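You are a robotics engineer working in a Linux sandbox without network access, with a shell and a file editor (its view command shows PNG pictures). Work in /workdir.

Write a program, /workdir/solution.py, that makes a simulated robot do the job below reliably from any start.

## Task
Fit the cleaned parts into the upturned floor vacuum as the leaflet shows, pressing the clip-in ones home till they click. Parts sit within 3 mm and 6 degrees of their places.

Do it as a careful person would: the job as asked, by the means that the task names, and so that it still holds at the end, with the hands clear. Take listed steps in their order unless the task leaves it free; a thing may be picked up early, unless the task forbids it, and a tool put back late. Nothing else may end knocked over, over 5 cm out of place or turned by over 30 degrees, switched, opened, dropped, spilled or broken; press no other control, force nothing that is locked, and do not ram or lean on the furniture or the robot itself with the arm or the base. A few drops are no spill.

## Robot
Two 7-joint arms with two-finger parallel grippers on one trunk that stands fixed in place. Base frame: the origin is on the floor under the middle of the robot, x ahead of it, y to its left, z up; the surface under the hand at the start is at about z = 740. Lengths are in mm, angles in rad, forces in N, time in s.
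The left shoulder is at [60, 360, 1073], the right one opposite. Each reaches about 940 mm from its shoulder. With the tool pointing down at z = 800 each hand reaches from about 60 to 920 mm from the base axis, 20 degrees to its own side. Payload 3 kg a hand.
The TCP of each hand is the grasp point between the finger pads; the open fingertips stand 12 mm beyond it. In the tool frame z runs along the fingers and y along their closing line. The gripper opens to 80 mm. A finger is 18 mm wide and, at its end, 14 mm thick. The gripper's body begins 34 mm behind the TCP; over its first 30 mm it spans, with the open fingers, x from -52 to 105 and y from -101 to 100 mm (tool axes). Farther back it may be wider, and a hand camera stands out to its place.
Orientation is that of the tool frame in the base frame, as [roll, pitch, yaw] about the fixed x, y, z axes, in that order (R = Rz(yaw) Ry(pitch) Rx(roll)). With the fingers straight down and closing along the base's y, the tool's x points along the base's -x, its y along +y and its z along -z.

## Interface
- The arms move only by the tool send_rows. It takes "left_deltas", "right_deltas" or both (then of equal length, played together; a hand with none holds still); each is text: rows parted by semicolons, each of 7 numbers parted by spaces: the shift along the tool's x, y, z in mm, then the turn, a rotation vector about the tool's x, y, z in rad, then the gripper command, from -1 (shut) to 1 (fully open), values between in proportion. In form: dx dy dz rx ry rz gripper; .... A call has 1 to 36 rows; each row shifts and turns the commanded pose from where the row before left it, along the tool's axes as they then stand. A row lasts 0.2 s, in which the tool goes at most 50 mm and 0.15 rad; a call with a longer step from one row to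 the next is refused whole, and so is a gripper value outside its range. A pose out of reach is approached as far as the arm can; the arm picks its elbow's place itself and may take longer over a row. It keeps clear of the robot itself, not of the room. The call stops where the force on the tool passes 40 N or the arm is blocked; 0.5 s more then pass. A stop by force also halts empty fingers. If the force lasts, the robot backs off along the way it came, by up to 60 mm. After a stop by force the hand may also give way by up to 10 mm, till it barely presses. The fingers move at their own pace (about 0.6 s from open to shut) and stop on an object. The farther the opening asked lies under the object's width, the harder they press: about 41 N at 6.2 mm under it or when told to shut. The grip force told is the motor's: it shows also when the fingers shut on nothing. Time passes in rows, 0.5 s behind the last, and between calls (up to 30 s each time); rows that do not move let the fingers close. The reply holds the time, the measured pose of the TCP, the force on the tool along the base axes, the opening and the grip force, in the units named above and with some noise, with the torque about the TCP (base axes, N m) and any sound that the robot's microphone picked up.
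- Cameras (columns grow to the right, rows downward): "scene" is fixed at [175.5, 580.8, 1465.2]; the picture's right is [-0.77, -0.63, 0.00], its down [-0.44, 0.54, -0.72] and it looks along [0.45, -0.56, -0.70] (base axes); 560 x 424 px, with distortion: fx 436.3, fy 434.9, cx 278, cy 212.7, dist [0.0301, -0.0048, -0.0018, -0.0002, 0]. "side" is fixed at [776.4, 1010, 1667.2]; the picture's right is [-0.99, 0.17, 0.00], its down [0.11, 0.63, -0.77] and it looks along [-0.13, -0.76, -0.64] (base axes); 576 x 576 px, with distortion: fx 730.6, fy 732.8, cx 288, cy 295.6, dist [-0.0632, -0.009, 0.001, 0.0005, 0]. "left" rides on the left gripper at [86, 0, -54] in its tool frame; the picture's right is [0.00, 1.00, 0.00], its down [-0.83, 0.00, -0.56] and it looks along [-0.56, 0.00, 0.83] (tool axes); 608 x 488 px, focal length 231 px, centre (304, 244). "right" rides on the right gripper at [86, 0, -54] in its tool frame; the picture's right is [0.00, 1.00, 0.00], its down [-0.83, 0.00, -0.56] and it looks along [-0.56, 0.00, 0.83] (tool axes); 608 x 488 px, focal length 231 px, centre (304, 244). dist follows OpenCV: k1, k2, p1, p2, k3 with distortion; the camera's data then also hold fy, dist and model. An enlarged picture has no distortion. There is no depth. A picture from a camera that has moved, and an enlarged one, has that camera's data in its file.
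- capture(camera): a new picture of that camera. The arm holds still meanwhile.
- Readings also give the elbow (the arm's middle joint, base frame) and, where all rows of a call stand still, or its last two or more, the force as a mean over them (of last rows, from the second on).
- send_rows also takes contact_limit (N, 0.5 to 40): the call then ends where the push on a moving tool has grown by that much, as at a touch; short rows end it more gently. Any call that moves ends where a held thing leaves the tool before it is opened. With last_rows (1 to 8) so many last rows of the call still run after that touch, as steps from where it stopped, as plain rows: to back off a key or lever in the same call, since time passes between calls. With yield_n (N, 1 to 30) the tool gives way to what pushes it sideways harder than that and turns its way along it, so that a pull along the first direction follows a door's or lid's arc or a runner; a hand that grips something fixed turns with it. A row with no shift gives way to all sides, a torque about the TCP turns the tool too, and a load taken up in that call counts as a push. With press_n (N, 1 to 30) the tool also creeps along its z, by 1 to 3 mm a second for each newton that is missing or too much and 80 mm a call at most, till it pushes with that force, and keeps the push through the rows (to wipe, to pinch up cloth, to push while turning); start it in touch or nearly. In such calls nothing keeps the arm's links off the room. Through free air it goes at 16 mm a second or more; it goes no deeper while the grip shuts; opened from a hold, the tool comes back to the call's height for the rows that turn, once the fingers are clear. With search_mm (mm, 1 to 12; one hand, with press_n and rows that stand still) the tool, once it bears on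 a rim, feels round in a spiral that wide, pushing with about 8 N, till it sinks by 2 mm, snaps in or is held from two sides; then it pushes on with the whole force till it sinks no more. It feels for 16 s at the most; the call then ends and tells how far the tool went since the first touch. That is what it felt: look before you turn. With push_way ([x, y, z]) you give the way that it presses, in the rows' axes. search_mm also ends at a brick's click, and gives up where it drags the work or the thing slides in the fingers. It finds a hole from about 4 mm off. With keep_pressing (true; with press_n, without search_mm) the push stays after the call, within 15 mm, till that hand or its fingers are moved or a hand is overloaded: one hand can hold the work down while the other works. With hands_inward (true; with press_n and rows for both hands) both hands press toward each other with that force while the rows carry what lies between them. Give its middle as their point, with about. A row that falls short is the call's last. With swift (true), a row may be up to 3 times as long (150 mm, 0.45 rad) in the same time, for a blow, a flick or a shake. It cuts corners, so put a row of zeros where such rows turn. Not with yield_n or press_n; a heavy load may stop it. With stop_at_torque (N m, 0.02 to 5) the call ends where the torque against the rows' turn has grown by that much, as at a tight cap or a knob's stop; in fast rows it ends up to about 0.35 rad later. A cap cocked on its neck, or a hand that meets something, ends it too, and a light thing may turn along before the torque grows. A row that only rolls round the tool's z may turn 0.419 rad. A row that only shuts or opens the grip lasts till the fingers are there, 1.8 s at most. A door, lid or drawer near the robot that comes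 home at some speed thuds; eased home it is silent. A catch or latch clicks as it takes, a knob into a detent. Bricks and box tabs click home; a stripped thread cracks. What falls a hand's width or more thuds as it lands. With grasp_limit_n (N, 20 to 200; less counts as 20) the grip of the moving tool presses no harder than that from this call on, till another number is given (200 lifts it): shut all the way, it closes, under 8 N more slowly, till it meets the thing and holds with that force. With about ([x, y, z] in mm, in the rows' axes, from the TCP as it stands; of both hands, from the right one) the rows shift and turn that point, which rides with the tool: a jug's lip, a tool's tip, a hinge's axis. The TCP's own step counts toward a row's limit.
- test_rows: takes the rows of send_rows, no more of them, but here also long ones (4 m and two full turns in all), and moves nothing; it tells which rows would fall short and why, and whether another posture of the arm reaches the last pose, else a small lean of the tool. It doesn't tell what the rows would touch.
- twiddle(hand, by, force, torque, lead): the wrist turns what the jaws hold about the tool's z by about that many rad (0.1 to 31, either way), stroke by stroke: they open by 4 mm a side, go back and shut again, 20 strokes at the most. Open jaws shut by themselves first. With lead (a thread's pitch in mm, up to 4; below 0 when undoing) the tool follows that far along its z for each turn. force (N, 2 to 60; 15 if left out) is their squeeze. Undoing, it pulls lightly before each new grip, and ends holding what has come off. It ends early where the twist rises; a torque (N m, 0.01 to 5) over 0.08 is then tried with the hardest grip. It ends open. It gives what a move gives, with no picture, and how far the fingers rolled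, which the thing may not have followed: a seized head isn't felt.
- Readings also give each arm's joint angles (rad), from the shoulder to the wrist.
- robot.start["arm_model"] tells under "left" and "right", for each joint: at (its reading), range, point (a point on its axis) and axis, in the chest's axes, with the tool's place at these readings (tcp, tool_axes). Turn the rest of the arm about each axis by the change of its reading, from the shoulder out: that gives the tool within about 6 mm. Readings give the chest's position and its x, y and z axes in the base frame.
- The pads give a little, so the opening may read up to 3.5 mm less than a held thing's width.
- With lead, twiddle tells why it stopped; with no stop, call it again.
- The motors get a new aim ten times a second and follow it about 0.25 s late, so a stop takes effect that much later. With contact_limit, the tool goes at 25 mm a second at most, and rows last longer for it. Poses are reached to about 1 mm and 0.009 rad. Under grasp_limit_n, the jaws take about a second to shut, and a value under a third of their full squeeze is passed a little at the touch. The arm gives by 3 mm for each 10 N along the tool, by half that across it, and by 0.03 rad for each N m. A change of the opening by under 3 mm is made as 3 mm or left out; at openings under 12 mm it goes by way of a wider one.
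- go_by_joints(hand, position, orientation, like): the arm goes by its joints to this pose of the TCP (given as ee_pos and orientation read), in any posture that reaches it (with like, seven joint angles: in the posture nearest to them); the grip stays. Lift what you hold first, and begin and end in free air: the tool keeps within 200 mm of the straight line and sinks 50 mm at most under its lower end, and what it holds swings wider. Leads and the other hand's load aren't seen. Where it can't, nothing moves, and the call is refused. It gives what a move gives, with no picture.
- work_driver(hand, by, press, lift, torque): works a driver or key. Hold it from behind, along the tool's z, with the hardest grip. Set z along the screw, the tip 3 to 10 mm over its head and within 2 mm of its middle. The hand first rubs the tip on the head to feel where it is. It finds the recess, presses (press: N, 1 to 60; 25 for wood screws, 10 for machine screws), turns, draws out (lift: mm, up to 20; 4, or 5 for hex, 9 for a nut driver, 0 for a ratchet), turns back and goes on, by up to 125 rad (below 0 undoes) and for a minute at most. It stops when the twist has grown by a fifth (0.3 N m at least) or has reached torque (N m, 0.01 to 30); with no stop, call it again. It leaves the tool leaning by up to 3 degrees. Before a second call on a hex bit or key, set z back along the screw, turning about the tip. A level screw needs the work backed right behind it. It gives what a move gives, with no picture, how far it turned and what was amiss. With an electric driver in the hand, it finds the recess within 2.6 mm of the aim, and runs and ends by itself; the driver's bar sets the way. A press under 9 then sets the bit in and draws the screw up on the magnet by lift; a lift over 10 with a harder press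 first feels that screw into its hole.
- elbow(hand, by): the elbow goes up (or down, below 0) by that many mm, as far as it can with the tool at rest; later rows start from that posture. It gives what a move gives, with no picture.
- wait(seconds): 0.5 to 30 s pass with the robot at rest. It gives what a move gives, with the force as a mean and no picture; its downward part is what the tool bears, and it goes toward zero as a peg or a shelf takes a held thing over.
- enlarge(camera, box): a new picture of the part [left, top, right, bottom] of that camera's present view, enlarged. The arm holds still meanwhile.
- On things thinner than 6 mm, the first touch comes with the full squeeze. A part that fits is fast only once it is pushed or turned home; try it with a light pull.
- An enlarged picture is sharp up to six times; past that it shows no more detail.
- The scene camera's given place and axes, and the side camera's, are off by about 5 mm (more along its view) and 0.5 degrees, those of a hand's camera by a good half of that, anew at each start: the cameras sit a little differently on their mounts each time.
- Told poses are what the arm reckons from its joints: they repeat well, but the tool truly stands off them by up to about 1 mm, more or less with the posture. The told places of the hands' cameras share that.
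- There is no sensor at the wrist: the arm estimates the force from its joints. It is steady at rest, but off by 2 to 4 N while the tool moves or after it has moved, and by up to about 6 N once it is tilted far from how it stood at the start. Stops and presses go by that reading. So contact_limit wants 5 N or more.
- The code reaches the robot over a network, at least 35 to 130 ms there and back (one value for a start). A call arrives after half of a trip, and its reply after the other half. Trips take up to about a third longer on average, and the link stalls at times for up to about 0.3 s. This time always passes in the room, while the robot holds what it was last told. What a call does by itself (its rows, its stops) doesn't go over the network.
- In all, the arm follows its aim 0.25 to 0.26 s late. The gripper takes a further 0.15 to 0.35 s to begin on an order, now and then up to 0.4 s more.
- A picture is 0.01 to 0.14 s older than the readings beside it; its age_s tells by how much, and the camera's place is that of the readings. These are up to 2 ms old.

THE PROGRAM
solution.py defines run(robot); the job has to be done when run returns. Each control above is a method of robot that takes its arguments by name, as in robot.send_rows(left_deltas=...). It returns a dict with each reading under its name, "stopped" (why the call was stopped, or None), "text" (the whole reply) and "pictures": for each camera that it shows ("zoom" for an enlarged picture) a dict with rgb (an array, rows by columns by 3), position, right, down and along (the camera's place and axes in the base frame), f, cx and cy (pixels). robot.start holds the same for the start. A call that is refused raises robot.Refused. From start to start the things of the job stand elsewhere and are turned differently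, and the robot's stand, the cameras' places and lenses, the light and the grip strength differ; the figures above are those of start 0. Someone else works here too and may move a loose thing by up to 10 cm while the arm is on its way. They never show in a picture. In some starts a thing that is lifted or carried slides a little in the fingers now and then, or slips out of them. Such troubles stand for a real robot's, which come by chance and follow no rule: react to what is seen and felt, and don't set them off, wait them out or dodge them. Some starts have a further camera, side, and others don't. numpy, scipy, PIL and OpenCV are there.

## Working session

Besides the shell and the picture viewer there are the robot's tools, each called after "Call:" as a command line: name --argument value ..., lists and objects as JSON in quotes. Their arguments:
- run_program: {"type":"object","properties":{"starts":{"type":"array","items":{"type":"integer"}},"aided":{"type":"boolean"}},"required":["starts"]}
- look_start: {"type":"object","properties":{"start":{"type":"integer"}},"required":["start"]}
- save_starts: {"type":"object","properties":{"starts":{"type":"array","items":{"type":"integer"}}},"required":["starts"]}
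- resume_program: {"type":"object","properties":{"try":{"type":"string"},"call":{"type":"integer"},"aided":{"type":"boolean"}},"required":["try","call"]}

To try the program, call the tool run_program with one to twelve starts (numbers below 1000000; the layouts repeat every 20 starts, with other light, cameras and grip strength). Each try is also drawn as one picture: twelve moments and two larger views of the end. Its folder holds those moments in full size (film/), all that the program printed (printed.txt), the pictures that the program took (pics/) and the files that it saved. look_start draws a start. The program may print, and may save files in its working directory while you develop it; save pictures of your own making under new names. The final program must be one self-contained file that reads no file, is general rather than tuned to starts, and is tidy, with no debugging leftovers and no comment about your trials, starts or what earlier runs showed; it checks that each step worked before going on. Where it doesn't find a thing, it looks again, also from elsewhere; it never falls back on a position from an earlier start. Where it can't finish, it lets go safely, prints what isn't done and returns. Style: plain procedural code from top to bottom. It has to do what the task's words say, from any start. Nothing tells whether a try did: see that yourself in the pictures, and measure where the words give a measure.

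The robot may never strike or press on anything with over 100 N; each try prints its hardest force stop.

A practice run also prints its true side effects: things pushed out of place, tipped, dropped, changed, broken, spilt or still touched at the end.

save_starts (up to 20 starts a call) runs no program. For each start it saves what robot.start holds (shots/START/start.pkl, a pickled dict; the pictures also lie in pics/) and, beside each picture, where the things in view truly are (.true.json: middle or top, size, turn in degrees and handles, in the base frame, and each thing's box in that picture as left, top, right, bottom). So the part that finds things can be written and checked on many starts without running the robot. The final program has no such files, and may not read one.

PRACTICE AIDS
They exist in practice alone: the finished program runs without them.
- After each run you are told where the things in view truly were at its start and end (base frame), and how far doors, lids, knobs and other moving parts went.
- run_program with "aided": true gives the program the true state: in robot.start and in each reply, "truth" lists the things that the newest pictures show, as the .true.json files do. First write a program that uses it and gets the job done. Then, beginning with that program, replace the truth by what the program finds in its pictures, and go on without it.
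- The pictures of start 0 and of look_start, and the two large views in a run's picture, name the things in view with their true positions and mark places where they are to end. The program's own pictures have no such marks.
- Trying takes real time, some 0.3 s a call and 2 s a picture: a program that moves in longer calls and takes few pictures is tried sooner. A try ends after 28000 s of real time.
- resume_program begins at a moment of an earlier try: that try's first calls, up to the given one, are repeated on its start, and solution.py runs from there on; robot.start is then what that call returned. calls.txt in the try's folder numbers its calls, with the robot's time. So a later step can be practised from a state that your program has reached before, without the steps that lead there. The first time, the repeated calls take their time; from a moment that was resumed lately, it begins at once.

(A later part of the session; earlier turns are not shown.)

```bash
cd /workdir && cat src/e_plan.py
```

```text
# ---------------------------------------------------------------- room for the hand

def skin(x, y, z, step):
    """Points all over the faces of the box with the given ranges."""
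    axes = [np.linspace(low, high, int((high - low) / step) + 2) for low, high in (x, y, z)]
    points = np.stack(np.meshgrid(*axes), axis=-1).reshape(-1, 3)
    return points[np.any((points == points.min(axis=0)) | (points == points.max(axis=0)), axis=1)]


FINGER = np.vstack([skin((-9, 9), (0, 14), (-8, 12), 4), skin((-10, 10), (0, 21), (-20, -8), 5),
                    skin((-12, 12), (0, 28), (-34, -20), 5)])
HAND_BODY = np.vstack([skin((-21, 21), (-104, 104), (-112, -34), 11), skin((-52, -28), (-16, 16), (-86, -48), 11),
                       skin((-44, 44), (-98, 44), (-160, -112), 14), skin((28, 73), (-8, 8), (-104, -74), 12),
                       apply(shift(91, 0, -70) @ turn("y", -34), skin((-14, 14), (-13, 13), (-13, 13), 9))])
ARM_LINK = lathe((1, -65), (33, -56), (56, -33), (65, 0), sides=16)


def chassis_pieces():
    posts = [block(x, -78, 8, 8, 0, 8) for x in (-82, 82)]
    return [apply(S["chassis"], piece) for piece in [lathe((CHASSIS_RADIUS, -DECK_HEIGHT), (CHASSIS_RADIUS, 0))] + posts]


def pose_of(thing):
    return S["chassis"] @ thing["seat"] if "seat" in thing else thing["pose"]


def others(*left_out):
    return [piece for thing in S["things"] if not any(thing is other for other in left_out)
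            for piece in pieces_at(thing["kind"], pose_of(thing))]


def known_heights(*left_out):
    """The height of the chassis, with its pockets, and of the parts."""
    deck, things = np.full((2, *MAP_CELLS), S["table"], np.float32)
    pockets = [block(x, y, length - 2, width - 2, floor, floor) for x, y, length, width, _, floor in POCKETS]
    pockets = [apply(S["chassis"], piece) for piece in pockets + [block(0, 8, 148, 3, -14, -14)]]
    for image, pieces in ((deck, chassis_pieces() + pockets), (things, sorted(others(*left_out), key=lambda p: p[:, 2].max()))):
        for piece in pieces:
            fill(image, cells_of(piece)[:, ::-1], float(piece[:, 2].max()))
    return np.maximum(deck, things)


def height_maps(*left_out):
    """The height of all that stands on the table, widened a little for the fingers and more for the rest."""
    heights = np.maximum(known_heights(*left_out), S["table"] + S["clutter"])
    maps = {name: cv2.dilate(heights, disc(radius)) for name, radius in (("fingers", 2), ("body", 6), ("ease", 16))}
    return dict(maps, travel=np.maximum(maps["body"], S["table"] + 45))


def headroom(heights, points):
    cells = np.clip(np.round(cells_of(points)).astype(int), 0, np.array(MAP_CELLS) - 1)
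    return float(np.min(points[:, 2] - heights[cells[:, 0], cells[:, 1]]))


def finger_points(pose, opening):
    one = FINGER + [0, opening / 2, 0]
    return apply(pose, np.vstack([one, one * [1, -1, 1]]))


def body_points(pose, joints):
    return np.vstack([apply(pose, HAND_BODY)] + [ARM_LINK + joint for joint in joints])


def lifted_clear(hand, pose, maps, load=None):
    """The pose, raised till the arm and its load pass over all that is under them."""
    points = [body_points(pose, posture(hand, pose)[0]), finger_points(pose, S["opening"][hand])]
    points += [] if load is None else [apply(pose, load)]
    return raised(pose, max(0, 14 - headroom(maps["travel"], np.vstack(points))))


def routes(hand, start, goal, maps, load=None):
    """Ways to the goal, the best first: up just as far as things demand, across, and down."""
    middle = (start[:3, 3] + goal[:3, 3]) / 2
    inward = unit((S["shoulder"][hand] - middle) * [1, 1, 0])
    found = []
    for detour in (0, 70, 150, -100):
        level = [raised(pose, -pose[2, 3]) for pose in (start, goal)]
        poses = [level[0]] + between(hand, *level, 20, 8)
        bulge = np.minimum(1, 3 * np.minimum(np.linspace(0, 1, len(poses)), np.linspace(1, 0, len(poses))))
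        poses = [shift(*(detour * share * inward)) @ pose for pose, share in zip(poses, bulge)]
        height = min(start[2, 3], goal[2, 3])
        for pose in poses:
            height = lifted_clear(hand, raised(pose, height), maps, load)[2, 3]
        third = len(poses) // 3
        corners = [raised(pose, height) for pose in (poses[0], poses[third], poses[-1 - third], poses[-1])]
        strain = max(min(posture(hand, raised(pose, height))[2], 100) for pose in poses)
        found.append((height + abs(detour) / 4 + 3 * strain, corners + [goal]))
    return [way for _, way in sorted(found, key=lambda entry: entry[0])]


# ---------------------------------------------------------------- choosing grasps

def resting_poses(kind):
    """How a part can rest on the table, with its middle over the origin."""
    poses = []
    for lean in [np.eye(4)] * (kind != "caster") + [turn("y", 90)] * (kind in ("wheel", "caster")):
        corners = np.vstack(pieces_at(kind, lean))
        middle = (corners.min(axis=0) + corners.max(axis=0)) / 2 if lean[2, 2] < 0.5 else np.zeros(3)
        poses.append(shift(-middle[0], -middle[1], -corners[:, 2].min()) @ lean)
    return poses


def from_above(x, y, tips, closing, width, cost=0.0, pitches=(0, -15, 15, 30, -30, 45)):
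    """Grasps of a standing part, with the fingertips reaching down to the height `tips`."""
    grasps = []
    for flip in (0, 180):
        for pitch in pitches:
            sine, cosine = np.sin(np.radians(pitch)), np.cos(np.radians(pitch))
            pose = (shift(x, y, tips) @ turn("z", closing + flip) @ shift(7 * sine, 0, 12 * cosine + 9 * abs(sine))
                    @ turn("y", pitch) @ DOWN)
            grasps.append({"pose": pose, "width": width, "cost": cost + (pitch / 15) ** 2})
    return grasps


def from_the_side(x, z, width):
    """Grasps that close along a part's y and lean between its top and the side that is up while it lies."""
    return [{"pose": shift(-x, 0, z) @ turn("y", -lean) @ turn("z", flip) @ DOWN, "width": width, "cost": 0.0}
            for lean in (33, 37, 45, 53, 57) for flip in (0, 180)]


def while_lying(kind, grasps):
    return [dict(grasp, pose=inverse(resting_poses(kind)[-1]) @ grasp["pose"]) for grasp in grasps]


def along_length(tips, width, offsets, y=0.0):
    return [grasp for x in offsets for grasp in from_above(x, y, tips, 0, width, abs(x) / 8)]


ROLLER_GRASPS = along_length(9.5, 26, (0, -18, 18)) + [
    grasp for x in (-69.5, 69.5) for tips in (16, 20) for grasp in from_above(x, 0, tips, 0, 28, tips / 2 - 2, (0,))]
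GRASPS = {
    "battery": along_length(11, 30, (0, -14, 14)) + from_above(0, 0, 11, 90, 72, 3),
    "cover": from_above(0, 0, 5.8, 0, 12) + from_above(0, 0, 5.8, 90, 36, 1),
    "rubber roller": ROLLER_GRASPS,
    "bristle roller": ROLLER_GRASPS,
    "guard": along_length(4, 10, (0, -10, 10), -36) + along_length(4, 10, (0, -10, 10), 36),
    "cup": along_length(32, 50, (0, -18, 18)) + from_above(13.6, 0, 30, 90, 2.6, 4),
    "filter": from_above(0, 0, 25, 0, 42) + from_above(0, 0, 25, 90, 39),
    "lid": along_length(4.5, 50, (0, -16, 16)),
    "wheel": from_above(0, 0, 38, 90, 17) + from_the_side(8, 24, 76)
    + while_lying("wheel", from_above(-10, 0, 12, 0, 76) + from_above(-10, 0, 21, 0, 76, 6) + from_above(0, 0, 12, 90, 60.6, 2)),
    "brush": [dict(grasp, pose=turn("z", arm) @ grasp["pose"]) for arm in (0, 120, 240)
              for grasp in from_above(6.5, 0, 3.5, 0, 24)],
    "caster": from_the_side(5.5, 26, 24) + while_lying("caster", from_above(4, 0, 5, 0, 24)),
}
# Where the fingertips press on a part: the spots along it, the height of its top, the hand's turns and its opening.
PRESSES = {kind: [[press for closing in closings for press in from_above(x, 0, top, closing, width, 0, (0,))] for x in spots]
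           for kind, spots, top, closings, width in (
               ("battery", [0], 21, (0, 90), 0), ("cover", [0], 14, (0, 90), 0),
               ("rubber roller", [-69.5, 69.5], 28, (0, 90), 0), ("bristle roller", [-69.5, 69.5], 28, (0, 90), 0),
               ("guard", [0], 12, (0,), 58), ("cup", [0], 44, (0,), 36), ("filter", [0], 35.5, (0, 90), 0),
               ("lid", [0], 12.8, (0, 90), 0), ("wheel", [0], 59.7, (0, 90), 0), ("brush", [0], 16, (0, 60, 120), 0),
               ("caster", [0], 35, (0, 60, 120), 0))}
# How far above its seat a part begins to enter it, and how far it may slide down once it is let go.
ENTRY = {"battery": 21.5, "cover": 3, "rubber roller": 24, "bristle roller": 24, "guard": 3, "cup": 35.5, "filter": 41.6,
         "lid": 5, "wheel": 34, "brush": 8, "caster": 13}
MOST_FALL = {"battery": 17, "cover": 2, "rubber roller": 20, "bristle roller": 20, "guard": 1.5, "cup": 8, "filter": 20,
             "lid": 2, "wheel": 9, "brush": 2, "caster": 5}
CLIP_IN = ("cover", "guard", "lid", "wheel", "brush", "caster")


def opening_for(grasp, spare):
    return min(grasp["width"] + 2 * spare, 80)


def shortfall(tool, grasp, maps, spare=3):
    """How far above a pose the hand has to stay so that its open fingers touch nothing."""
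    return max(0.0, 1 - headroom(maps["fingers"], finger_points(tool, opening_for(grasp, spare))))


def grasp_cost(hand, grasp, pose, maps, allowance):
    """How awkward it is to hold a part so at this pose; on the chassis the hand may stop short of it."""
    tool = pose @ grasp["pose"]
    if tool[2, 2] > -0.5 or abs(tool[2, 1]) > 0.65:
        return np.inf
    short = shortfall(tool, grasp, maps, 3 if allowance else 5)
    if short > allowance:
        return np.inf
    tool = raised(tool, short)
    joints, _, strain = posture(hand, tool)
    body = body_points(tool, joints)
    if strain == np.inf or headroom(maps["body"], body) < 4:
        return np.inf
    crowding = np.clip(12 - headroom(maps["ease"], body), 0, 12) / 4
    crowding += 0 if allowance else 2 * (headroom(maps["body"], finger_points(tool, opening_for(grasp, 5))) < 1)
    return strain + crowding + grasp["cost"] / 2 + short / 5 + 15 * abs(tool[2, 1])


def most_short(thing):
    return min(MOST_FALL[thing["kind"]], 6) * ("astray" in thing)


def ease_of_taking(thing, maps):
    return min(grasp_cost(hand, grasp, thing["pose"], maps, most_short(thing)) for hand in HANDS for grasp in GRASPS[thing["kind"]])


def room_below(maps, height):
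    """For each cell of the plan, the distance to the nearest thing that stands higher than this over the table."""
    return cv2.distanceTransform((maps["fingers"] < S["table"] + height).astype(np.uint8), cv2.DIST_L2, 5) * CELL


def free_spots(maps, near):
    """Roomy places on the mat, the handiest first."""
    room = room_below(maps, 3)
    inland = cv2.distanceTransform(S["mat"], cv2.DIST_L2, 5) * CELL
    reach = np.min([abs(np.linalg.norm(PLAN - S["shoulder"][hand][:2], axis=2) - 520) for hand in HANDS], axis=0)
    score = np.minimum(room, 150) - np.clip(reach - 60, 0, None) / 2 - np.linalg.norm(PLAN - near[:2], axis=2) / 10
    score[(inland < 65) | (room < 45)] = -np.inf
    spots = []
    while len(spots) < 5 and score.max() > -np.inf:
        spots.append(PLAN.reshape(-1, 2)[np.argmax(score)])
        score[np.linalg.norm(PLAN - spots[-1], axis=2) < 90] = -np.inf
    return spots


def transfers(thing, seats, stopovers):
    """The first moves of the ways that bring a part to one of the seats or, with no seats, to a free spot."""
    kind, maps = thing["kind"], height_maps(thing)
    holds = [(hand, grasp) for hand in HANDS for grasp in GRASPS[kind]]
    stops = []
    for spot in free_spots(maps if seats else height_maps(), thing["pose"][:3, 3]) if stopovers else []:
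        for rest in resting_poses(kind):
            for yaw in range(0, 360, 30):
                stop = shift(*spot, S["table"]) @ turn("z", yaw) @ rest
                if headroom(maps["body"], apply(stop, outline_points(kind))) > -2:
                    stops.append(stop)
    poses = [thing["pose"]] + seats + stops
    shorts = [most_short(thing)] + [MOST_FALL[kind]] * len(seats) + [0] * len(stops)
    cost = np.array([[grasp_cost(hand, grasp, pose, maps, short) for hand, grasp in holds] for pose, short in zip(poses, shorts)])
    legs = np.min(cost[:, None] + cost[None], axis=2) + 10
    onward = np.array([np.inf] + [0.0] * len(seats) + [np.inf if seats else 0.0] * len(stops))
    for _ in range(3):
        onward[1:] = np.minimum(onward, np.min(legs + onward, axis=1))[1:]
    bias = [0.5 * (hand != S["active"]) + 4 * S["failed"].count((hand, id(grasp))) for hand, grasp in holds]
    total = cost[0] + cost + onward[:, None] + bias
    return [{"thing": thing, "hand": holds[hold][0], "grasp": holds[hold][1], "goal": poses[index],
             "seated": index <= len(seats), "cost": total[index, hold]}
            for index, hold in zip(*np.unravel_index(np.argsort(total, axis=None)[:30], total.shape))
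            if total[index, hold] < np.inf]


def drags(thing):
    """Ways to draw a part that can't be taken where it lies to where it can, with the fingertips pressed on its top."""
    kind, pose, maps = thing["kind"], thing["pose"], height_maps(thing)
    tops = [np.r_[piece[:, :2].mean(axis=0), piece[:, 2].max()] for piece in pieces_at(kind, pose)]
    spot = max(tops, key=lambda top: top[2] - np.linalg.norm((top - middle_of(kind, pose))[:2]) / 8)
    presses = [{"pose": inverse(pose) @ shift(*spot) @ turn("z", yaw) @ turn("y", pitch) @ shift(8 * np.sign(pitch), 0, 12) @ DOWN,
                "width": 0, "cost": (pitch / 15) ** 2} for yaw in range(0, 360, 15) for pitch in (0, -15, 15, 30, -30, 45)]
    holds = sorted(((grasp_cost(hand, press, pose, maps, 0), hand, press) for hand in HANDS for press in presses),
                   key=lambda hold: hold[0])
    outline, plans = apply(pose, outline_points(kind)), []
    room = np.minimum(room_below(maps, 45), 130) * cv2.erode(cv2.dilate(S["mat"], np.ones((1, 61), np.uint8)), disc(30))
    for length in (30, 60, 100):
        for way in (apply(turn("z", yaw), [length, 0, 0]) for yaw in range(0, 360, 20)):
            path = [shift(*(way * share)) for share in np.linspace(0, 1, length // 10 + 1)]
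            clear = [headroom(maps["fingers"], apply(step, outline)) > -3 for step in path]
            space = room[tuple(cells_of(spot + way).astype(int))]
            if not all(clear[1:]) or not space:
                continue
            ease = min(ease_of_taking(dict(thing, pose=path[-1] @ pose), maps), 60) + length / 20
            hold = next((hold for hold in holds[:40] if hold[0] < np.inf and all(
                grasp_cost(hold[1], hold[2], step @ pose, maps, 0) < np.inf for step in path[::-2])), None)
            if hold:
                plans.append({"thing": thing, "hand": hold[1], "grasp": hold[2], "goal": path[-1] @ pose, "seated": False,
                              "drag": True, "cost": ease + hold[0] - space / 10})
    return plans


def outline_points(kind):
    """Points all over the boxes round a part's pieces."""
    return np.vstack([skin(*zip(corners.min(axis=0), corners.max(axis=0)), 8) for _, corners in SHAPES[kind]])
```

```bash
cd /workdir && cat src/f_job.py
```

```text
# ---------------------------------------------------------------- getting about and looking round

STATIONS = ((330, 420), (320, 180), (500, 270), (630, 110), (650, 380), (480, 540))
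SIDE = {"left": 1, "right": -1}
TOUCH = 8


def way_to(hand, before, goal, maps, load=None):
    """The poses `before`, continued by the best route to the goal that the arm can follow; or None."""
    start = before[-1] if before else tool_of(hand)
    return next((before + way for way in routes(hand, start, goal, maps, load) if in_reach(hand, before + way)), None)


def travel(hand, goal, maps=None, load=None):
    """Takes the hand to a pose over the things on the table. Returns whether it got there."""
    way = way_to(hand, [], goal, maps or height_maps(), load)
    return bool(way) and not move(hand, *way) and np.linalg.norm(tool_of(hand)[:3, 3] - goal[:3, 3]) < 25


def park(hand):
    goal = shift(*(S["shoulder"][hand] + [270, SIDE[hand] * 200, 50])) @ DOWN
    if not travel(hand, goal):
        move(hand, raised(tool_of(hand), max(0, goal[2, 3] - tool_of(hand)[2, 3])))
        try:
            call("go_by_joints", hand=hand, position=list(goal[:3, 3]),
                 orientation=list(Rotation.from_matrix(goal[:3, :3]).as_euler("xyz")), like=S["home"][hand])
        except S["robot"].Refused:
            print(f"The {hand} arm can't go back to its side.")


def use(hand):
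    if S["active"] != hand:
        park(S["active"])
    S["active"] = hand


def both_hands():
    return sorted(HANDS, key=lambda hand: hand != S["active"])


def viewpoint(hand, target, distance, yaw, slant):
    """The tool's pose at which its camera looks at a point from the given distance, slant degrees off the vertical."""
    camera = shift(*target) @ turn("z", yaw) @ turn("y", -slant) @ shift(z=distance) @ turn("x", 180) @ turn("z", -90)
    return camera @ inverse(S["lens"][hand]["on_tool"])


def go_above(hand, x, y):
    use(hand)
    return travel(hand, viewpoint(hand, (x, y, S["table"] + 400), 0, 0, 10 + (x - 300) / 18))


def calibrate(hand, views):
    """Finds how the camera truly sits on the hand, and how this arm reckons, from views of the chassis."""
    use(hand)
    chassis, centre = S["chassis"], S["chassis"][:3, 3]
    azimuth, far = heading(centre - S["shoulder"][hand]), len(views)
    for swing, slant, distance in ((0, 48, 300), (-60, 30, 200), (0, 16, 310), (60, 30, 200)):
        if travel(hand, viewpoint(hand, centre, distance, azimuth + swing, slant)):
            views.append(look(hand, apply(chassis, lathe((CHASSIS_RADIUS + 8, 0)))))
    q, support, _ = fit_outline(views, "chassis", lambda q, view: (chassis @ nudge(q[:6]), view["told"] @ nudge(q[6:])),
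                                [8, 8, 5, .2, .2, 4, 3, 3, 3, .4, .4, .4], (7, 5, 3, 2, 1.2, 1))
    note("calibrated", hand, len(views), q, support, six(chassis @ nudge(q[:6])))  #DEV
    if support > 0.55 and len(views) > far + 1:
        if not S["calibrated"]:
            S["chassis"] = chassis @ nudge(q[:6])
            S["table"] = S["chassis"][2, 3] - DECK_HEIGHT
        S["mount"][hand], S["offset"][hand] = nudge(q[6:]), S["chassis"] @ inverse(chassis @ nudge(q[:6]))
        S["calibrated"].add(hand)


def look_closer(thing):
    """Checks a doubtful sighting on an enlarged picture from above it."""
    x, y = thing["pose"][:2, 3]
    hand = "left" if y > 0 else "right"
    if go_above(hand, np.clip(x - 100, 320, 660), np.clip(y, -500, 500)):
        view = look(hand, np.vstack(pieces_at(thing["kind"], thing["pose"])))
        thing["pose"], thing["sure"] = refined([view], thing["kind"], thing["pose"], chassis_pieces())
        note("closer", thing["kind"], thing["pose"][:3, 3], thing["sure"])  #DEV


def missing_kinds():
    kinds = [step[0] for step in STEPS]
    for thing in S["things"]:
        kinds.remove(thing["kind"])
    return kinds


def find_parts(views):
    """Adds to the known things the missing ones that the views show on the table."""
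    region = cv2.dilate(S["mat"], disc(100)) & (1 - footprint(chassis_pieces(), 4))
    found = [thing for kind in sorted(set(missing_kinds()))
             for thing in sightings(views, kind, S["table"], region, chassis_pieces())]
    for thing in sorted(found, key=lambda thing: -thing["sure"]):
        own = footprint(pieces_at(thing["kind"], thing["pose"]))
        if thing["kind"] in missing_kinds() and np.sum(own & footprint(others())) < 0.2 * own.sum():
            if 0.03 < thing["sure"] < 0.25:
                look_closer(thing)
            if thing["sure"] > 0.18:
                S["things"].append(thing)


def find_again(kind):
    """Looks from several sides for a part near where it was last known, however it may lie. Returns whether it is found."""
    near, maps, views = S["last"][kind], height_maps(), []
    target = np.r_[near[:2], S["table"] + 40]
    for hand in sorted(HANDS, key=lambda hand: np.linalg.norm(S["shoulder"][hand] - target) + 80 * (hand != S["active"])):
        azimuth = heading(target - S["shoulder"][hand])
        for swing, slant in ((0, 4), (-75, 30), (0, 38), (75, 30), (-40, 22), (40, 22)):
            if len(views) < 4:
                use(hand)
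                if travel(hand, lifted_clear(hand, viewpoint(hand, target, 280, azimuth + swing, slant), maps), maps):
                    views.append(look(hand, target + lathe((150, 0))))
    if not views:
        return False
    region = footprint([target + lathe((150, 0))]) & (1 - footprint(chassis_pieces(), 4))
    found = sightings(views, kind, S["table"], region, chassis_pieces()) if region.any() else []
    twins = [middle_of(kind, pose_of(thing)) for thing in S["things"] if thing["kind"] == kind]
    if len(views) > 1:
        found += tumbled_sightings(views, kind, tumbled_guesses(views, kind, near, known_heights()) + free_seats(kind)[:4])
    found = [thing for thing in found if all(np.linalg.norm(middle_of(kind, thing["pose"]) - twin) > 15 for twin in twins)]
    best = max(found, key=lambda thing: thing["sure"], default={"sure": 0})
    note("again", kind, len(views), [(round(float(t["sure"]), 2), "astray" in t) for t in sorted(found, key=lambda t: -t["sure"])[:3]], describe(best))  #DEV
    if best["sure"] > 0.2:
        S["things"].append(best)
    return best["sure"] > 0.2


def lose(thing, point):
    """Forgets the pose of a part that isn't as expected, and looks for it anew."""
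    S["things"] = [other for other in S["things"] if other is not thing]
    S["last"][thing["kind"]] = point
    S["stale"] = S["stale"] or not find_again(thing["kind"])


def survey():
    """Looks over the whole table and finds the chassis, the loose parts and all that is in the way."""
    S["clutter"] = np.full(MAP_CELLS, 300, np.float32)
    S["things"] = [thing for thing in S["things"] if "seat" in thing]
    aside = np.array([0, -35, 35])[[S["surveys"] % 3, -S["surveys"] % 3]]
    S["surveys"] += 1
    views = [look(hand) for hand in both_hands() for x, y in STATIONS + aside if go_above(hand, x, SIDE[hand] * y)]
    S["mat"] = find_mat(views)
    chassis = find_chassis(views)
    if chassis is None:
        return
    S["chassis"] = chassis
    for hand in both_hands():
        if hand not in S["calibrated"]:
            calibrate(hand, [view for view in views if view["hand"] == hand])
    if len(S["calibrated"]) == len(HANDS):
        find_parts(views)
        S["clutter"], S["stale"] = map_clutter(views), False
        if any([find_again(kind) for kind in missing_kinds() if kind in S["last"]]):
            S["clutter"] = map_clutter(views)
    note("survey", six(S["chassis"]), " ".join(f"{t['kind']}:{t['sure']:.2f}@{t['pose'][0, 3]:.0f},{t['pose'][1, 3]:.0f}" for t in S["things"] if "seat" not in t), "MISSING" * bool(missing_kinds()), missing_kinds())  #DEV


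# ---------------------------------------------------------------- handling a part

def look_at(hand, kind, pose):
    return look(hand, np.vstack(pieces_at(kind, pose)))


def holding(hand, grasp):
    return max(grasp["width"] - 5, 0.8) < gap_of(hand) < grasp["width"] + 4


def let_go(hand, grasp):
    set_opening(hand, opening_for(grasp, 3))
    move(hand, raised(tool_of(hand), 70))


def overlook(hand, tool, point):
    """A pose with the tool's orientation from which its camera looks steeply down on a point."""
    slant = np.clip(np.arcsin(tool[2, 0]), 0.28, 0.7)
    eye = point - 140 * tool[:3, :3] @ [-np.sin(slant), 0, np.cos(slant)]
    return shift(*(eye - apply(tool, S["lens"][hand]["on_tool"][:3, 3]))) @ tool


def last_look(thing, hand, grasp, maps):
    """Makes a part's pose exact from close by. Returns whether it lies where the grasp was planned for."""
    kind, expected = thing["kind"], thing["pose"]
    tool = expected @ grasp["pose"]
    if not any(travel(hand, lifted_clear(hand, pose, maps), maps)
               for pose in (overlook(hand, tool, middle_of(kind, expected)), raised(tool, 70))):
        return False
    pose, sure = refined([look_at(hand, kind, expected)], kind, expected, [] if "astray" in thing else chassis_pieces())
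    note("last look", kind, pose[:3, 3] - expected[:3, 3], angle_between(expected, pose), sure)  #DEV
    if sure < (0.12 if S["failed"] else 0.25):
        lose(thing, middle_of(kind, expected))
        return False
    thing["pose"] = pose
    return apart(kind, pose, expected) < 6


def pick(plan):
    """Takes hold of a part and lifts it. Returns its pose in the tool's frame, or None."""
    thing, hand, grasp = plan["thing"], plan["hand"], plan["grasp"]
    set_opening(hand, opening_for(grasp, 5))
    if not last_look(thing, hand, grasp, height_maps()):
        return None
    kind, pose = thing["kind"], thing["pose"]
    tool = pose @ grasp["pose"]
    tool = raised(tool, shortfall(tool, grasp, height_maps(thing)) * ("astray" in thing))
    before = shift(*(20 * unit([0, 0, 1] - tool[2, 1] * tool[:3, 1]))) @ tool
    if not travel(hand, raised(before, 25)):
        return None
    if not any(move(hand, goal, contact_limit=TOUCH) for goal in (before, tool)):
        set_opening(hand, 0)
        call("send_rows", **deltas(hand, [np.zeros(6)] * 2))
    if S["opening"][hand] == 0 and holding(hand, grasp):
        off = inverse(tool) @ tool_of(hand)
        held = inverse(tool @ shift(off[0, 3], 0, off[2, 3])) @ pose
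        view = look_at(hand, kind, pose)
        way = inverse(view["tool"])[:3, :3] @ unit(np.cross(view["tool"][:3, 1], [0, 0, 1]))
        q, support, _ = fit_outline([view], kind, lambda q, view: (view["tool"] @ shift(*(q[0] * way)) @ held, camera_of(view)),
                                    [1.5], (4, 2.5, 1.5, 1))
        note("gripped", kind, gap_of(hand), six(off), "pushed", q, support)  #DEV
        if support > 0.2 and not move(hand, raised(tool, 25), contact_limit=12):
            return shift(*(q[0] * way * (abs(q[0]) > 1.2))) @ held
    note("pick failed", gap_of(hand))  #DEV
    let_go(hand, grasp)
    lose(thing, middle_of(kind, pose))
    return None


def in_hand(hand, kind, held):
    """A held part's pose in the tool's frame as it is seen now, for it may have slid between the pads; or None."""
    view = look_at(hand, kind, tool_of(hand) @ held)
    still, slid = (fit_outline([view], kind, lambda q, view: (view["tool"] @ nudge(q) @ held, camera_of(view)), slack, reaches)
                   for slack, reaches in (([.35, 1.5, .35, .3, .4, .4], (3, 2, 1.2)), ([4, 1.5, 4, .3, 5, .4], (7, 5, 3, 2, 1.2))))
    q, support, _ = slid if slid[1] > still[1] + 0.17 else still
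    note("held", kind, "still", still[0][:3], still[1], "slid", slid[0][[0, 1, 2, 4]], slid[1], "SLID" * (q is slid[0]), "gap", gap_of(hand))  #DEV
    return nudge(q) @ held if support > 0.2 else None


def follow_chassis(hand, hiding):
    """Fits the chassis anew as this hand's camera sees it. Returns whether it is still in its place."""
    pose, support, _ = fit_pose([look(hand)], "chassis", S["chassis"], [3, 3, 1, .2, .2, 1], (4, 3, 2, 1.2, 1), hiding)
    note("chassis", six(inverse(S["chassis"]) @ pose), support)  #DEV
    if support > 0.45:
        S["chassis"] = pose
    return support > 0.45


def down_of(hand):
    return (-tool_of(hand)[2, :3]).tolist()


def bear_down(hand, force, **search):
    """Presses straight down; with search_mm it feels its way off a rim and returns whether it has sunk in."""
    reply = call("send_rows", **deltas(hand, [np.zeros(6)] * 8), press_n=force, push_way=down_of(hand), **search)
    return "sank" in str(reply["stopped"])


def put(plan, goal, seated):
    """Brings the held part down at a pose on the table or into a seat. Returns whether it is there."""
    thing, hand, grasp, kind = plan["thing"], plan["hand"], plan["grasp"], plan["thing"]["kind"]
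    entry, seat = ENTRY[kind] * seated, inverse(S["chassis"]) @ goal
    for _ in range(4):
        load = apply(plan["held"], outline_points(kind))
        if not travel(hand, raised(goal @ inverse(plan["held"]), entry + 24), height_maps(thing), load):
            return False
        held = in_hand(hand, kind, plan["held"]) if holding(hand, grasp) else None
        if held is None and (seated or not holding(hand, grasp)):
            return False
        held = plan["held"] = plan["held"] if held is None else held
        if seated:
            if not follow_chassis(hand, others(thing) + pieces_at(kind, tool_of(hand) @ held)):
                S["stale"] = True
                return False
            goal = S["chassis"] @ seat
        tool = goal @ inverse(held)
        short = shortfall(tool, grasp, height_maps(thing)) * seated
        if short > MOST_FALL[kind] + 2:
            return False
        move(hand, raised(tool, entry + 14))
        any(move(hand, raised(tool, height), contact_limit=TOUCH) for height in (entry + 4, short - 0.5))
        enough = min(short + 3, max(entry - 2, 2.2, short + 1.5)) if seated else 10
        note("down", kind, "short", short, (tool_of(hand) @ held)[:3, 3] - goal[:3, 3], "enough", enough)  #DEV
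        if seated and holding(hand, grasp) and tool_of(hand)[2, 3] - tool[2, 3] > enough and not S["snaps"]:
            enough += 2 * (bear_down(hand, 9, search_mm=4) and kind != "lid")
            note("felt", kind, (tool_of(hand) @ held)[:3, 3] - goal[:3, 3])  #DEV
        if not holding(hand, grasp):
            return False
        if tool_of(hand)[2, 3] - tool[2, 3] <= enough or S["snaps"]:
            if goal is not thing["pose"]:
                thing.pop("astray", None)
            thing.update({"seat": seat} if seated else {"pose": goal, "shifted": thing.get("shifted", 0) + 1})
            return True
        move(hand, raised(tool_of(hand), entry + 15), contact_limit=20)
        if kind == "lid" and seated:
            # The slot for the cup's divider is hidden under the lid, so the other way round is tried next.
            plan["held"], thing["pose"] = held @ turn("z", 180), thing["pose"] @ turn("z", 180)
            if grasp_cost(hand, dict(grasp, pose=inverse(plan["held"])), goal, height_maps(thing), MOST_FALL[kind] + 2) > 50:
                return False
    return False


def transfer(plan):
    """Picks a part up and puts it where the plan says, or else back. Returns whether the plan was met."""
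    thing, hand = plan["thing"], plan["hand"]
    plan["held"] = pick(plan)
    if plan["held"] is None:
        return False
    S["snaps"] = 0
    done = put(plan, plan["goal"], plan["seated"])
    placed = done or holding(hand, plan["grasp"]) and put(plan, thing["pose"], False)
    if not placed and holding(hand, plan["grasp"]):
        move(hand, raised(tool_of(hand), S["table"] - tool_of(hand)[2, 3]), contact_limit=TOUCH)
    where = middle_of(thing["kind"], tool_of(hand) @ plan["held"])
    let_go(hand, plan["grasp"])
    if not placed:
        note("LOST", thing["kind"], where)  #DEV
        lose(thing, where)
    return done


def drag(plan):
    """Draws a part over the table under the fingertips. Returns whether the hand went all the way."""
    thing, hand = plan["thing"], plan["hand"]
    way = shift(*(plan["goal"] - thing["pose"])[:3, 3])
    set_opening(hand, 0)
    if not last_look(thing, hand, plan["grasp"], height_maps()):
        return False
    tool = thing["pose"] @ plan["grasp"]["pose"]
    if not travel(hand, raised(tool, 30)):
        return False
    move(hand, raised(tool, 1), contact_limit=TOUCH)
    bear_down(hand, 7)
    stopped = move(hand, way @ tool_of(hand), step=4, press_n=7, push_way=down_of(hand))
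    note("dragged", way[:3, 3], tool_of(hand)[:3, 3] - tool[:3, 3], stopped)  #DEV
    move(hand, raised(tool_of(hand), 50))
    thing["pose"] = way @ thing["pose"]
    return not stopped


def press_at(hand, kind, tool):
    """Presses a part down with the fingertips, harder and harder till it clicks. Returns how far it stands proud."""
    def proud():
        note("pressed", kind, tool_of(hand)[:3, 3] - tool[:3, 3], S["now"][hand + "_ft_force"], S["snaps"])  #DEV
        return tool_of(hand)[2, 3] - tool[2, 3]

    move(hand, raised(tool, ENTRY[kind] + 5))
    move(hand, raised(tool, 4), contact_limit=TOUCH)
    bear_down(hand, 10)
    if proud() > 3 and kind not in CLIP_IN:
        bear_down(hand, 15, search_mm=3)
    for stage in range(4):
        height = proud()
        if kind not in CLIP_IN or S["snaps"] or height > 4 and stage > 1:
            return height
        move(hand, raised(tool, height + 4))
        move(hand, raised(tool, height - 1), contact_limit=TOUCH)
        if stage < 2:
            bear_down(hand, 30 if height < 4 else 15, **({"search_mm": 3} if stage or height > 4 else {}))
        else:
            note("pushed clip", kind)  #DEV
            move(hand, raised(tool_of(hand), -23 if stage == 2 else -19), step=8 if stage == 2 else 20)
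    return proud()


def press_home(thing, hand):
    """Feels whether a part lies in its seat and presses a clip-in one till it clicks. Returns whether it is home."""
    kind, pose, maps = thing["kind"], pose_of(thing), height_maps(thing)
    spots, heights = PRESSES[kind], {}
    for index in [*range(len(spots)), *range(len(spots) - 1)]:
        if heights.get(index, np.inf) < 3:
            continue
        presses = sorted(spots[index], key=lambda press: grasp_cost(hand, press, pose, maps, 20)
                         + angle_between(pose @ press["pose"], tool_of(hand)) / 90)
        set_opening(hand, presses[0]["width"])
        tool = next((tool for tool in (pose @ press["pose"] for press in presses) if travel(hand, raised(tool, 45))), None)
        if tool is not None:
            heights[index] = press_at(hand, kind, tool)
            move(hand, raised(tool, 50))
    if heights and max(heights.values()) < 3 and (S["snaps"] or kind not in CLIP_IN):
        return True
    note("NOT HOME", kind)  #DEV
    lose(thing, middle_of(kind, pose))
    return False


# ---------------------------------------------------------------- the job

def free_seats(kind):
    """The poses in which a part of this kind may end."""
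    seated = [thing for thing in S["things"] if "seat" in thing]
    frames = {"chassis": S["chassis"], **{thing["kind"]: pose_of(thing) for thing in seated}}
    seats = [frames[base] @ shift(*place) @ turn("z", 360 * k / turns)
             for name, base, place, turns in STEPS if name == kind and base in frames for k in range(turns)]
    return [seat for seat in seats if all(np.linalg.norm((seat - pose_of(thing))[:3, 3]) > 5 for thing in seated)]


def workable(plans):
    """The easiest of the plans that the arm can follow from end to end, or None."""
    for plan in sorted(plans, key=lambda plan: plan["cost"])[:12]:
        hand, thing, grip = plan["hand"], plan["thing"], plan["grasp"]["pose"]
        use(hand)
        way = way_to(hand, [], thing["pose"] @ grip, height_maps())
        if way and way_to(hand, way, plan["goal"] @ grip, height_maps(thing), apply(inverse(grip), outline_points(thing["kind"]))):
            return plan
        note("out of reach", hand, six(grip @ DOWN))  #DEV
    return None


def make_room(thing, loose):
    """A move that takes away a neighbour that keeps the hand from a part."""
    near = [other for other in loose if other is not thing and np.linalg.norm((other["pose"] - thing["pose"])[:2, 3]) < 150]
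    for group in [[other] for other in near] + [near]:
        if ease_of_taking(thing, height_maps(thing, *group)) < ease_of_taking(thing, height_maps(thing)) - 3:
            for other in group:
                plan = None if other.get("shifted", 0) > 1 else workable(transfers(other, [], True))
                if plan:
                    return plan
    return None


def next_move(kind):
    """The next move toward a seat: straight there, to a stopover for a new grasp, or a step that makes room for the hand."""
    loose, seats = [thing for thing in S["things"] if "seat" not in thing], free_seats(kind)
    wanted = [thing for thing in loose if thing["kind"] == kind]
    wanted = [thing for thing in wanted if "astray" in thing] or wanted
    plan = workable([plan for thing in wanted for plan in transfers(thing, seats, False) if plan["cost"] < 16])
    plan = plan or workable([plan for thing in wanted for plan in transfers(thing, seats, True)])
    for thing in wanted:
        plan = plan or make_room(thing, loose)
    return plan or workable([plan for thing in wanted for plan in drags(thing)])


def lies_in_seat(kind):
    """A part that has ended in a free seat without being known to, now entered as seated; or None."""
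    for thing in S["things"]:
        for seat in free_seats(kind) if thing["kind"] == kind and "seat" not in thing else []:
            if apart(kind, thing["pose"], seat) < 5:
                thing["seat"] = inverse(S["chassis"]) @ seat
                return thing
    return None


def fit(kind):
    """Brings one part home, looking round again whenever things aren't as expected. Returns whether it is home."""
    S["failed"], S["snaps"], pressed, idle = [], 0, 0, 0
    for _ in range(16):
        if S["stale"]:
            survey()
        thing = lies_in_seat(kind) if pressed < 2 else None
        plan = None if thing or S["stale"] else next_move(kind)
        if plan:
            note("=====", plan["thing"]["kind"], plan["hand"], six(plan["grasp"]["pose"] @ DOWN), plan["goal"][:3, 3], plan["seated"], plan["cost"], "DRAG" * ("drag" in plan))  #DEV
            pressed = 0
            if not (drag(plan) if "drag" in plan else transfer(plan)):
                S["failed"].append((plan["hand"], id(plan["grasp"])))
            elif plan["seated"]:
                thing = plan["thing"]
        elif not thing:
            note("NO PLAN", kind)  #DEV
            S["stale"], idle = True, idle + 1
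            if idle > 1: return False  #DEV
            if idle > 3:
                break
        if thing:
            pressed += 1
            if press_home(thing, S["active"]):
                return True
    return False


def set_up(robot):
    S.clear()
    S.update(robot=robot, now=robot.start, opening=dict.fromkeys(HANDS, 80.0), mount=dict.fromkeys(HANDS, np.eye(4)),
             offset=dict.fromkeys(HANDS, np.eye(4)), balance={}, lens={}, shoulder={}, home={}, calibrated=set(), things=[], failed=[], snaps=0, surveys=0, last={},
             stale=True, table=740.0, chassis=np.eye(4), clutter=np.full(MAP_CELLS, 300, np.float32), active="right")
    for hand in HANDS:
        joint = robot.start["arm_model"][hand]["point"][1]
        S["shoulder"][hand] = np.array(robot.start["chest position"]) + joint @ np.array(robot.start["chest axes"])
        S["home"][hand] = list(robot.start[hand + "_joint angles"])
        view = make_view(robot.start["pictures"][hand], hand, tool_of(hand), gap_of(hand))
        S["lens"][hand] = {"f": view["f"], "centre": view["centre"], "size": np.array(view["rgb"].shape[1::-1]),
                           "on_tool": inverse(tool_of(hand)) @ view["told"]}
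    use("left")


def run(robot):
    set_up(robot)
    done = 0
    while done < len(STEPS) and fit(STEPS[done][0]):
        done += 1
    park(S["active"])
    print("All parts are fitted." if done == len(STEPS) else "Not fitted: " + ", ".join(step[0] for step in STEPS[done:]))
```

```bash
cd /workdir && cat dev/hooks.py dev/drop.py dev/build.py dev/s.sh dev/lg.py dev/sim.py tmp/v.py; ls runs
```

```text
# ---------------------------------------------------------------- DEV hooks
import pickle as _pickle, time as _time, re as _re, json as _json
_REC=[]; _N=[0]; _T0=_time.time()
_LOG=[]
def note(*a):
    line=' '.join(str(x) for x in [f"[{_N[0]} t{S['now']['time_s']:.0f}]", *[(str(np.round(x,1).tolist()).replace(' ','').replace('-0.0','0').replace('.0,',',') if isinstance(x,np.ndarray) else round(float(x),2) if isinstance(x,(float,np.floating)) else x) for x in a]])
    _LOG.append(line)
    if 'robot' not in S or not hasattr(S['robot'],'send_rows'): print(line)
def six(T):
    return np.r_[T[:3,3], np.degrees(Rotation.from_matrix(T[:3,:3]).as_rotvec())]
_STD=('stopped','text','time_s','chest position','chest axes','pictures','truth')
def trace(control, arguments, reply):
    _N[0]+=1
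    extra={k:v for k,v in reply.items() if k not in _STD and not _re.match(r'(left|right)_(ee_pos|orientation|ft_force|ft_torque|finger_gap|grasp_force|joint angles|elbow)$',k)}
    extra={k:v for k,v in extra.items() if not _re.search('mean force|joints allow|stopped in|stops so far',k)}
    if control in('capture','enlarge'): 
        if 'truth' in reply: S['truth']=reply['truth']
        return
    opts={k:v for k,v in arguments.items() if not k.endswith('_deltas')}
    hand=[h for h in HANDS if h+'_deltas' in arguments]
    if control=='test_rows':
        if 'fall short' in reply['text']: note('   test_rows:',reply['text'][:230].replace('\n',' | '))
        return
    if reply.get('stopped') or extra:
        h=hand[0] if hand else S['active']
        note('   ',opts,(reply.get('stopped') or '').replace('the force on the tool changed by as much as was asked','TOUCH').split('; the commanded')[0],extra,'p',np.array(reply[h+'_ee_pos']),'F',np.array(reply[h+'_ft_force']),'gap',reply[h+'_finger_gap'])
def record(picture, hand, tool, gap):
    ok,buf=cv2.imencode('.png',picture['rgb'])
    _REC.append(dict({k:v for k,v in picture.items() if k!='rgb'},png=buf,hand=hand,tool=tool,gap=gap,call=_N[0],truth=S.get('truth'),
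        state=_pickle.dumps({k:S.get(k) for k in ('mount','offset','balance','chassis','table','things','opening','active')})))
def dump():
    _pickle.dump(_REC,open('views.pkl','wb'))
    _pickle.dump({k:v for k,v in S.items() if k not in('robot','now','views','clear')},open('state.pkl','wb'))
    note('real seconds',_time.time()-_T0)
    open('log.txt','w').write('\n'.join(_LOG)+'\n')
    print('calls',_N[0],'t',round(S['now']['time_s']),'real',round(_time.time()-_T0),'surveys',S['surveys'],{k:sum(k in l for l in _LOG) for k in ('=====','LOST','pick failed','felt','SLID','pushed clip','NO PLAN','NOT HOME','DRAG','again','MISSING','out of reach','thud') if any(k in l for l in _LOG)})
NAMES={'battery pack':'battery','battery cover':'cover','rubber roller':'rubber roller','bristle roller':'bristle roller','brush guard':'guard','dust cup':'cup','pleated filter':'filter','dust cup lid':'lid','wheel unit':'wheel','corner brush':'brush','ball caster':'caster','floor vacuum chassis':'chassis'}
MID={'battery':(0,0,10.3),'cover':(0,0,7),'rubber roller':(0,0,14),'bristle roller':(0,0,14),'guard':(0,0,6),'cup':(0,0,22),'filter':(0,0,17.5),'lid':(0,0,6.5),'wheel':(0,0,30),'brush':(8.5,0,8),'caster':(0,0,17.5),'chassis':(0,0,33-58)}
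def tposes(T):
    return [(NAMES[t['name']],shift(*t['centre'])@turn('z',t['yaw'])@turn('y',t['tilt'])@shift(*(-np.array(MID[NAMES[t['name']]])))) for t in T if t['name'] in NAMES]
def describe(t):
    if 'pose' not in t: return ''
    k=t['kind']; p=t['pose']; m=middle_of(k,p); s=f"at {m.round().astype(int).tolist()} tilt {np.degrees(np.arccos(np.clip(p[2,2],-1,1))):.0f}"
    for u in S.get('truth') or []:
        if NAMES.get(u['name'])==k and (np.linalg.norm(m-u['centre'])<100 or k not in('wheel','brush')): s+=f" TRUE {[round(x) for x in u['centre']]} tilt {u['tilt']}"
    return s
def resume(robot, name, n):
    d='/workdir/runs/'+name
    R=_pickle.load(open(d+'/views.pkl','rb')); S.update(_pickle.load(open(d+'/state.pkl','rb')))
    S.update(robot=robot, now=robot.start, stale=False, failed=[], snaps=0); S.setdefault('last',{})
    if 'lens' not in S:
        S['lens']={}
        for h in HANDS:
            r=next(r for r in R if r['hand']==h); v=make_view(dict(r,rgb=cv2.imdecode(r['png'],1)),h,r['tool'],80)
            S['lens'][h]={"f": v["f"], "centre": v["centre"], "size": np.array(v["rgb"].shape[1::-1]),"on_tool": inverse(r['tool']) @ v["told"]}
    r=min(R,key=lambda r:abs(r['call']-n)); S.update(_pickle.loads(r['state'])); S['active']=r['hand']; _N[0]=n
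    S['opening']={h:(0. if S['now'][h+'_grasp_force']>10 else gap_of(h)) for h in HANDS}
def steps_from(k):
    while k<len(STEPS) and fit(STEPS[k][0]): k+=1
    park(S['active']); print('done',k)
_run=run
def run(robot):
    import builtins, traceback
    global _LOG
    try: _run(robot)
    except Exception: print(traceback.format_exc())
    finally: dump()
# dev only: lets parts fall on the way to their seats, to practise the recovery
_travel=travel; _dropped=set(); _rng=[None]
def travel(hand, goal, maps=None, load=None):
    n=sum('seat' in t for t in S['things']); c=S['chassis'][:2,3]
    if _rng[0] is None: _rng[0]=np.random.default_rng(int(abs(S['robot'].start['left_ee_pos'][1])*10))
    if load is not None and n not in _dropped and np.linalg.norm(apply(goal,load).mean(axis=0)[:2]-c)<135 and np.linalg.norm(tool_of(hand)[:2,3]-c)>140:
        _dropped.add(n)
        if _rng[0].random()<DROP_P:
            way=way_to(hand,[],goal,maps,load)
            if way:
                poses=[tool_of(hand)]
                for g in way: poses+=between(hand,poses[-1],g)
                ok=[i for i,p in enumerate(poses) if 1<i<len(poses)-1 and np.linalg.norm(apply(p,load).mean(axis=0)[:2]-c)<190] or [len(poses)-2]
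                i=int(_rng[0].choice(ok)); rows=[np.r_[m[:3,3],Rotation.from_matrix(m[:3,:3]).as_rotvec()] for m in (inverse(a)@b for a,b in zip(poses,poses[1:]))][:i]
                while rows: call('send_rows',**deltas(hand,rows[:36])); rows=rows[36:]
                note('DROPPING at',tool_of(hand)[:3,3]); set_opening(hand,min(80,gap_of(hand)+12)); call('wait',seconds=0.5); set_opening(hand,0); call('wait',seconds=0.5)
                return False
    return _travel(hand,goal,maps,load)
DROP_P=1.0
import sys,glob,re
final='final' in sys.argv
parts=[open(f).read() for f in sorted(glob.glob('/workdir/src/*.py'))]
text=''.join(parts)
if final:
    text=''.join(l for l in text.splitlines(True) if '#DEV' not in l)
else:
    text+=open('/workdir/dev/hooks.py').read()
    for a in sys.argv[1:]: text+='\n'+open(a).read()
open('/workdir/solution.py','w').write(text)
compile(text,'solution.py','exec'); print(len(text.splitlines()),'lines')
#!/bin/bash
# short log: only the unusual lines
python3 /workdir/dev/lg.py "$@" | grep -v -E " chassis \[|pressed .* [01]$|snap\}|held .* slid \[[^]]*\] [0-9.]+  gap|leaflet|gripped|last look .* (0\.[4-9][0-9]*|1.0)$|down .*enough|^[0-9]+ TOUCH|chassis found|calibrated|closer" | cut -c1-${W:-150}
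# usage: lg.py run [from [to]]  : compact log
import sys,re,glob
d=sorted(glob.glob('/workdir/runs/*'+sys.argv[1]+'*'))[-1]; a=int(sys.argv[2]) if len(sys.argv)>2 else 0; b=int(sys.argv[3]) if len(sys.argv)>3 else 10**9
last=None
for l in open(d+'/log.txt'):
    m=re.match(r'\[(\d+) t(\d+)\] (.*)',l)
    if not m or not a<=int(m[1])<=b: continue
    s=m[3]
    s=re.sub(r", 'push_way': \[.*?\]","",s); s=re.sub(r"stopped in row \d+ \(\w+ hand\): ","",s); s=s.replace("{'contact_limit': 8} ","").replace(" {} "," ").replace("'","")
    s=re.sub(r"(it sank|it bears|it felt|the force on).{20,}?( p \[| \{)",lambda k:k[0][:38]+k[2],s)
    if s==last or ("stops so far" in s and not re.search("TOUCH|snap|limit at|left the|sank|passed",s)): continue
    last=s; print(m[1],s.strip()[:200])
# offline planning over recorded surveys:  sim.py layout... [rand N]
exec(open('/workdir/dev/rv.py').read())
import os,time,re
note=lambda *a:None
def scene(lay):
    f=f'/workdir/tmp/scene{lay}.pkl'
    if not os.path.exists(f):
        runs=[d for d in sorted(_g.glob('/workdir/runs/*_start*')) if int(d.split('start')[1])%20==lay and os.path.exists(d+'/views.pkl') and d.split('/')[-1][:3] in('011','012') or d.split('/')[-1][:3]>='016' and int(d.split('start')[1])%20==lay and os.path.exists(d+'/views.pkl')]
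        if not runs: return False
        R=load(runs[0].split('/')[-1])[:12]; views=[getview(r) for r in R]
        S['offset']=dict.fromkeys(HANDS,np.eye(4)); S['mount']=dict.fromkeys(HANDS,np.eye(4)); S.update(table=740.,things=[]); S['mat']=find_mat(views)
        T=tposes(truth(lay)); ch=[p for k,p in T if k=='chassis'][0]; S['chassis']=ch
        for h in HANDS:
            q,_,_=fit_outline([v for v in views if v['hand']==h],'chassis',lambda q,v:(ch,v['told']@nudge(q)),[3,3,3,.4,.4,.4],(7,5,3,2)); S['mount'][h]=nudge(q)
        S['things']=[{'kind':k,'pose':p} for k,p in T if k!='chassis']; S['clutter']=map_clutter(views)
        pickle.dump({k:S[k] for k in ('table','mat','chassis','things','clutter','shoulder')},open(f,'wb'))
    S.update(pickle.load(open(f,'rb'))); S.update(active='left',failed=[],opening=dict.fromkeys(HANDS,40.)); return True
def workable(plans):
    return min(plans,key=lambda p:p['cost']) if plans else None
def shuffle(rng):
    loose=S['things']; S['things']=[]
    for t in sorted(loose,key=lambda t:-footprint(pieces_at(t['kind'],t['pose'])).sum()):
        maps=height_maps()
        for _ in range(200):
            p=shift(*rng.uniform(-70,70,2))@t['pose']; c=middle_of(t['kind'],p)*[1,1,0]; p=shift(*c)@turn('z',rng.uniform(0,360))@shift(*-c)@p
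            pts=apply(p,outline_points(t['kind']))
            if headroom(maps['body'],pts)>-2 and headroom(-cv2.dilate(S['mat'],disc(4)).astype(float),pts*[1,1,0])>0.5: t['pose']=p; break
        S['things'].append(t)
def simulate():
    out=[]
    for step in STEPS:
        for n in range(10):
            plan=next_move(step[0])
            if plan is None: return out+['NO PLAN '+step[0]]
            t=plan['thing']; S['active']=plan['hand']
            if plan['seated']:
                t['seat']=inverse(S['chassis'])@plan['goal']
                if plan['cost']>13: out.append(f"{t['kind'][:4]}={plan['cost']:.0f}")
                break
            t.update(pose=plan['goal'],shifted=t.get('shifted',0)+1); out.append(f"{t['kind'][:4]}{'' if t['kind']==step[0] else '@'+step[0][:4]}{'~' if 'drag' in plan else '>'}{plan['cost']:.0f}")
        else: return out+['LOOP']
    return out
if os.environ.get('NORESCUE'): rescue=lambda l:None
if __name__=='__main__':
  for a in sys.argv[1:]:
    lay,_,seed=a.partition(':'); t0=time.time()
    if not scene(int(lay)): continue
    if seed: shuffle(np.random.default_rng(int(seed)))
    print(a,' '.join(simulate()),f'({time.time()-t0:.0f}s)',flush=True)
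# usage: v.py run call call ...   -> sheet of recorded pictures
exec(open('/workdir/dev/rv.py').read())
ims=[]
args=sys.argv[1:]
for a in args:
    if '_start' in a: R=load(a); continue
    r=at(R,int(a)); v=getview(r); ims.append(picture(v,label=r['call']))
sheet(ims,3 if len(ims)>4 else 2,0.85 if len(ims)>4 else 1)
002_start3
003_start0
004_start0
005_start0
006_start0
007_start0
008_start1
009_start18
009_start2
010_start0
011_start20
011_start22
011_start26
011_start30
011_start31
011_start33
011_start36
011_start37
011_start38
011_start39
012_start41
012_start42
012_start50
012_start58
013_start42
014_start41
015_start58
016_start41
016_start42
017_start66
017_start70
017_start73
017_start78
```

```bash
cd /workdir && python3 dev/build.py
```

```text
1665 lines
```

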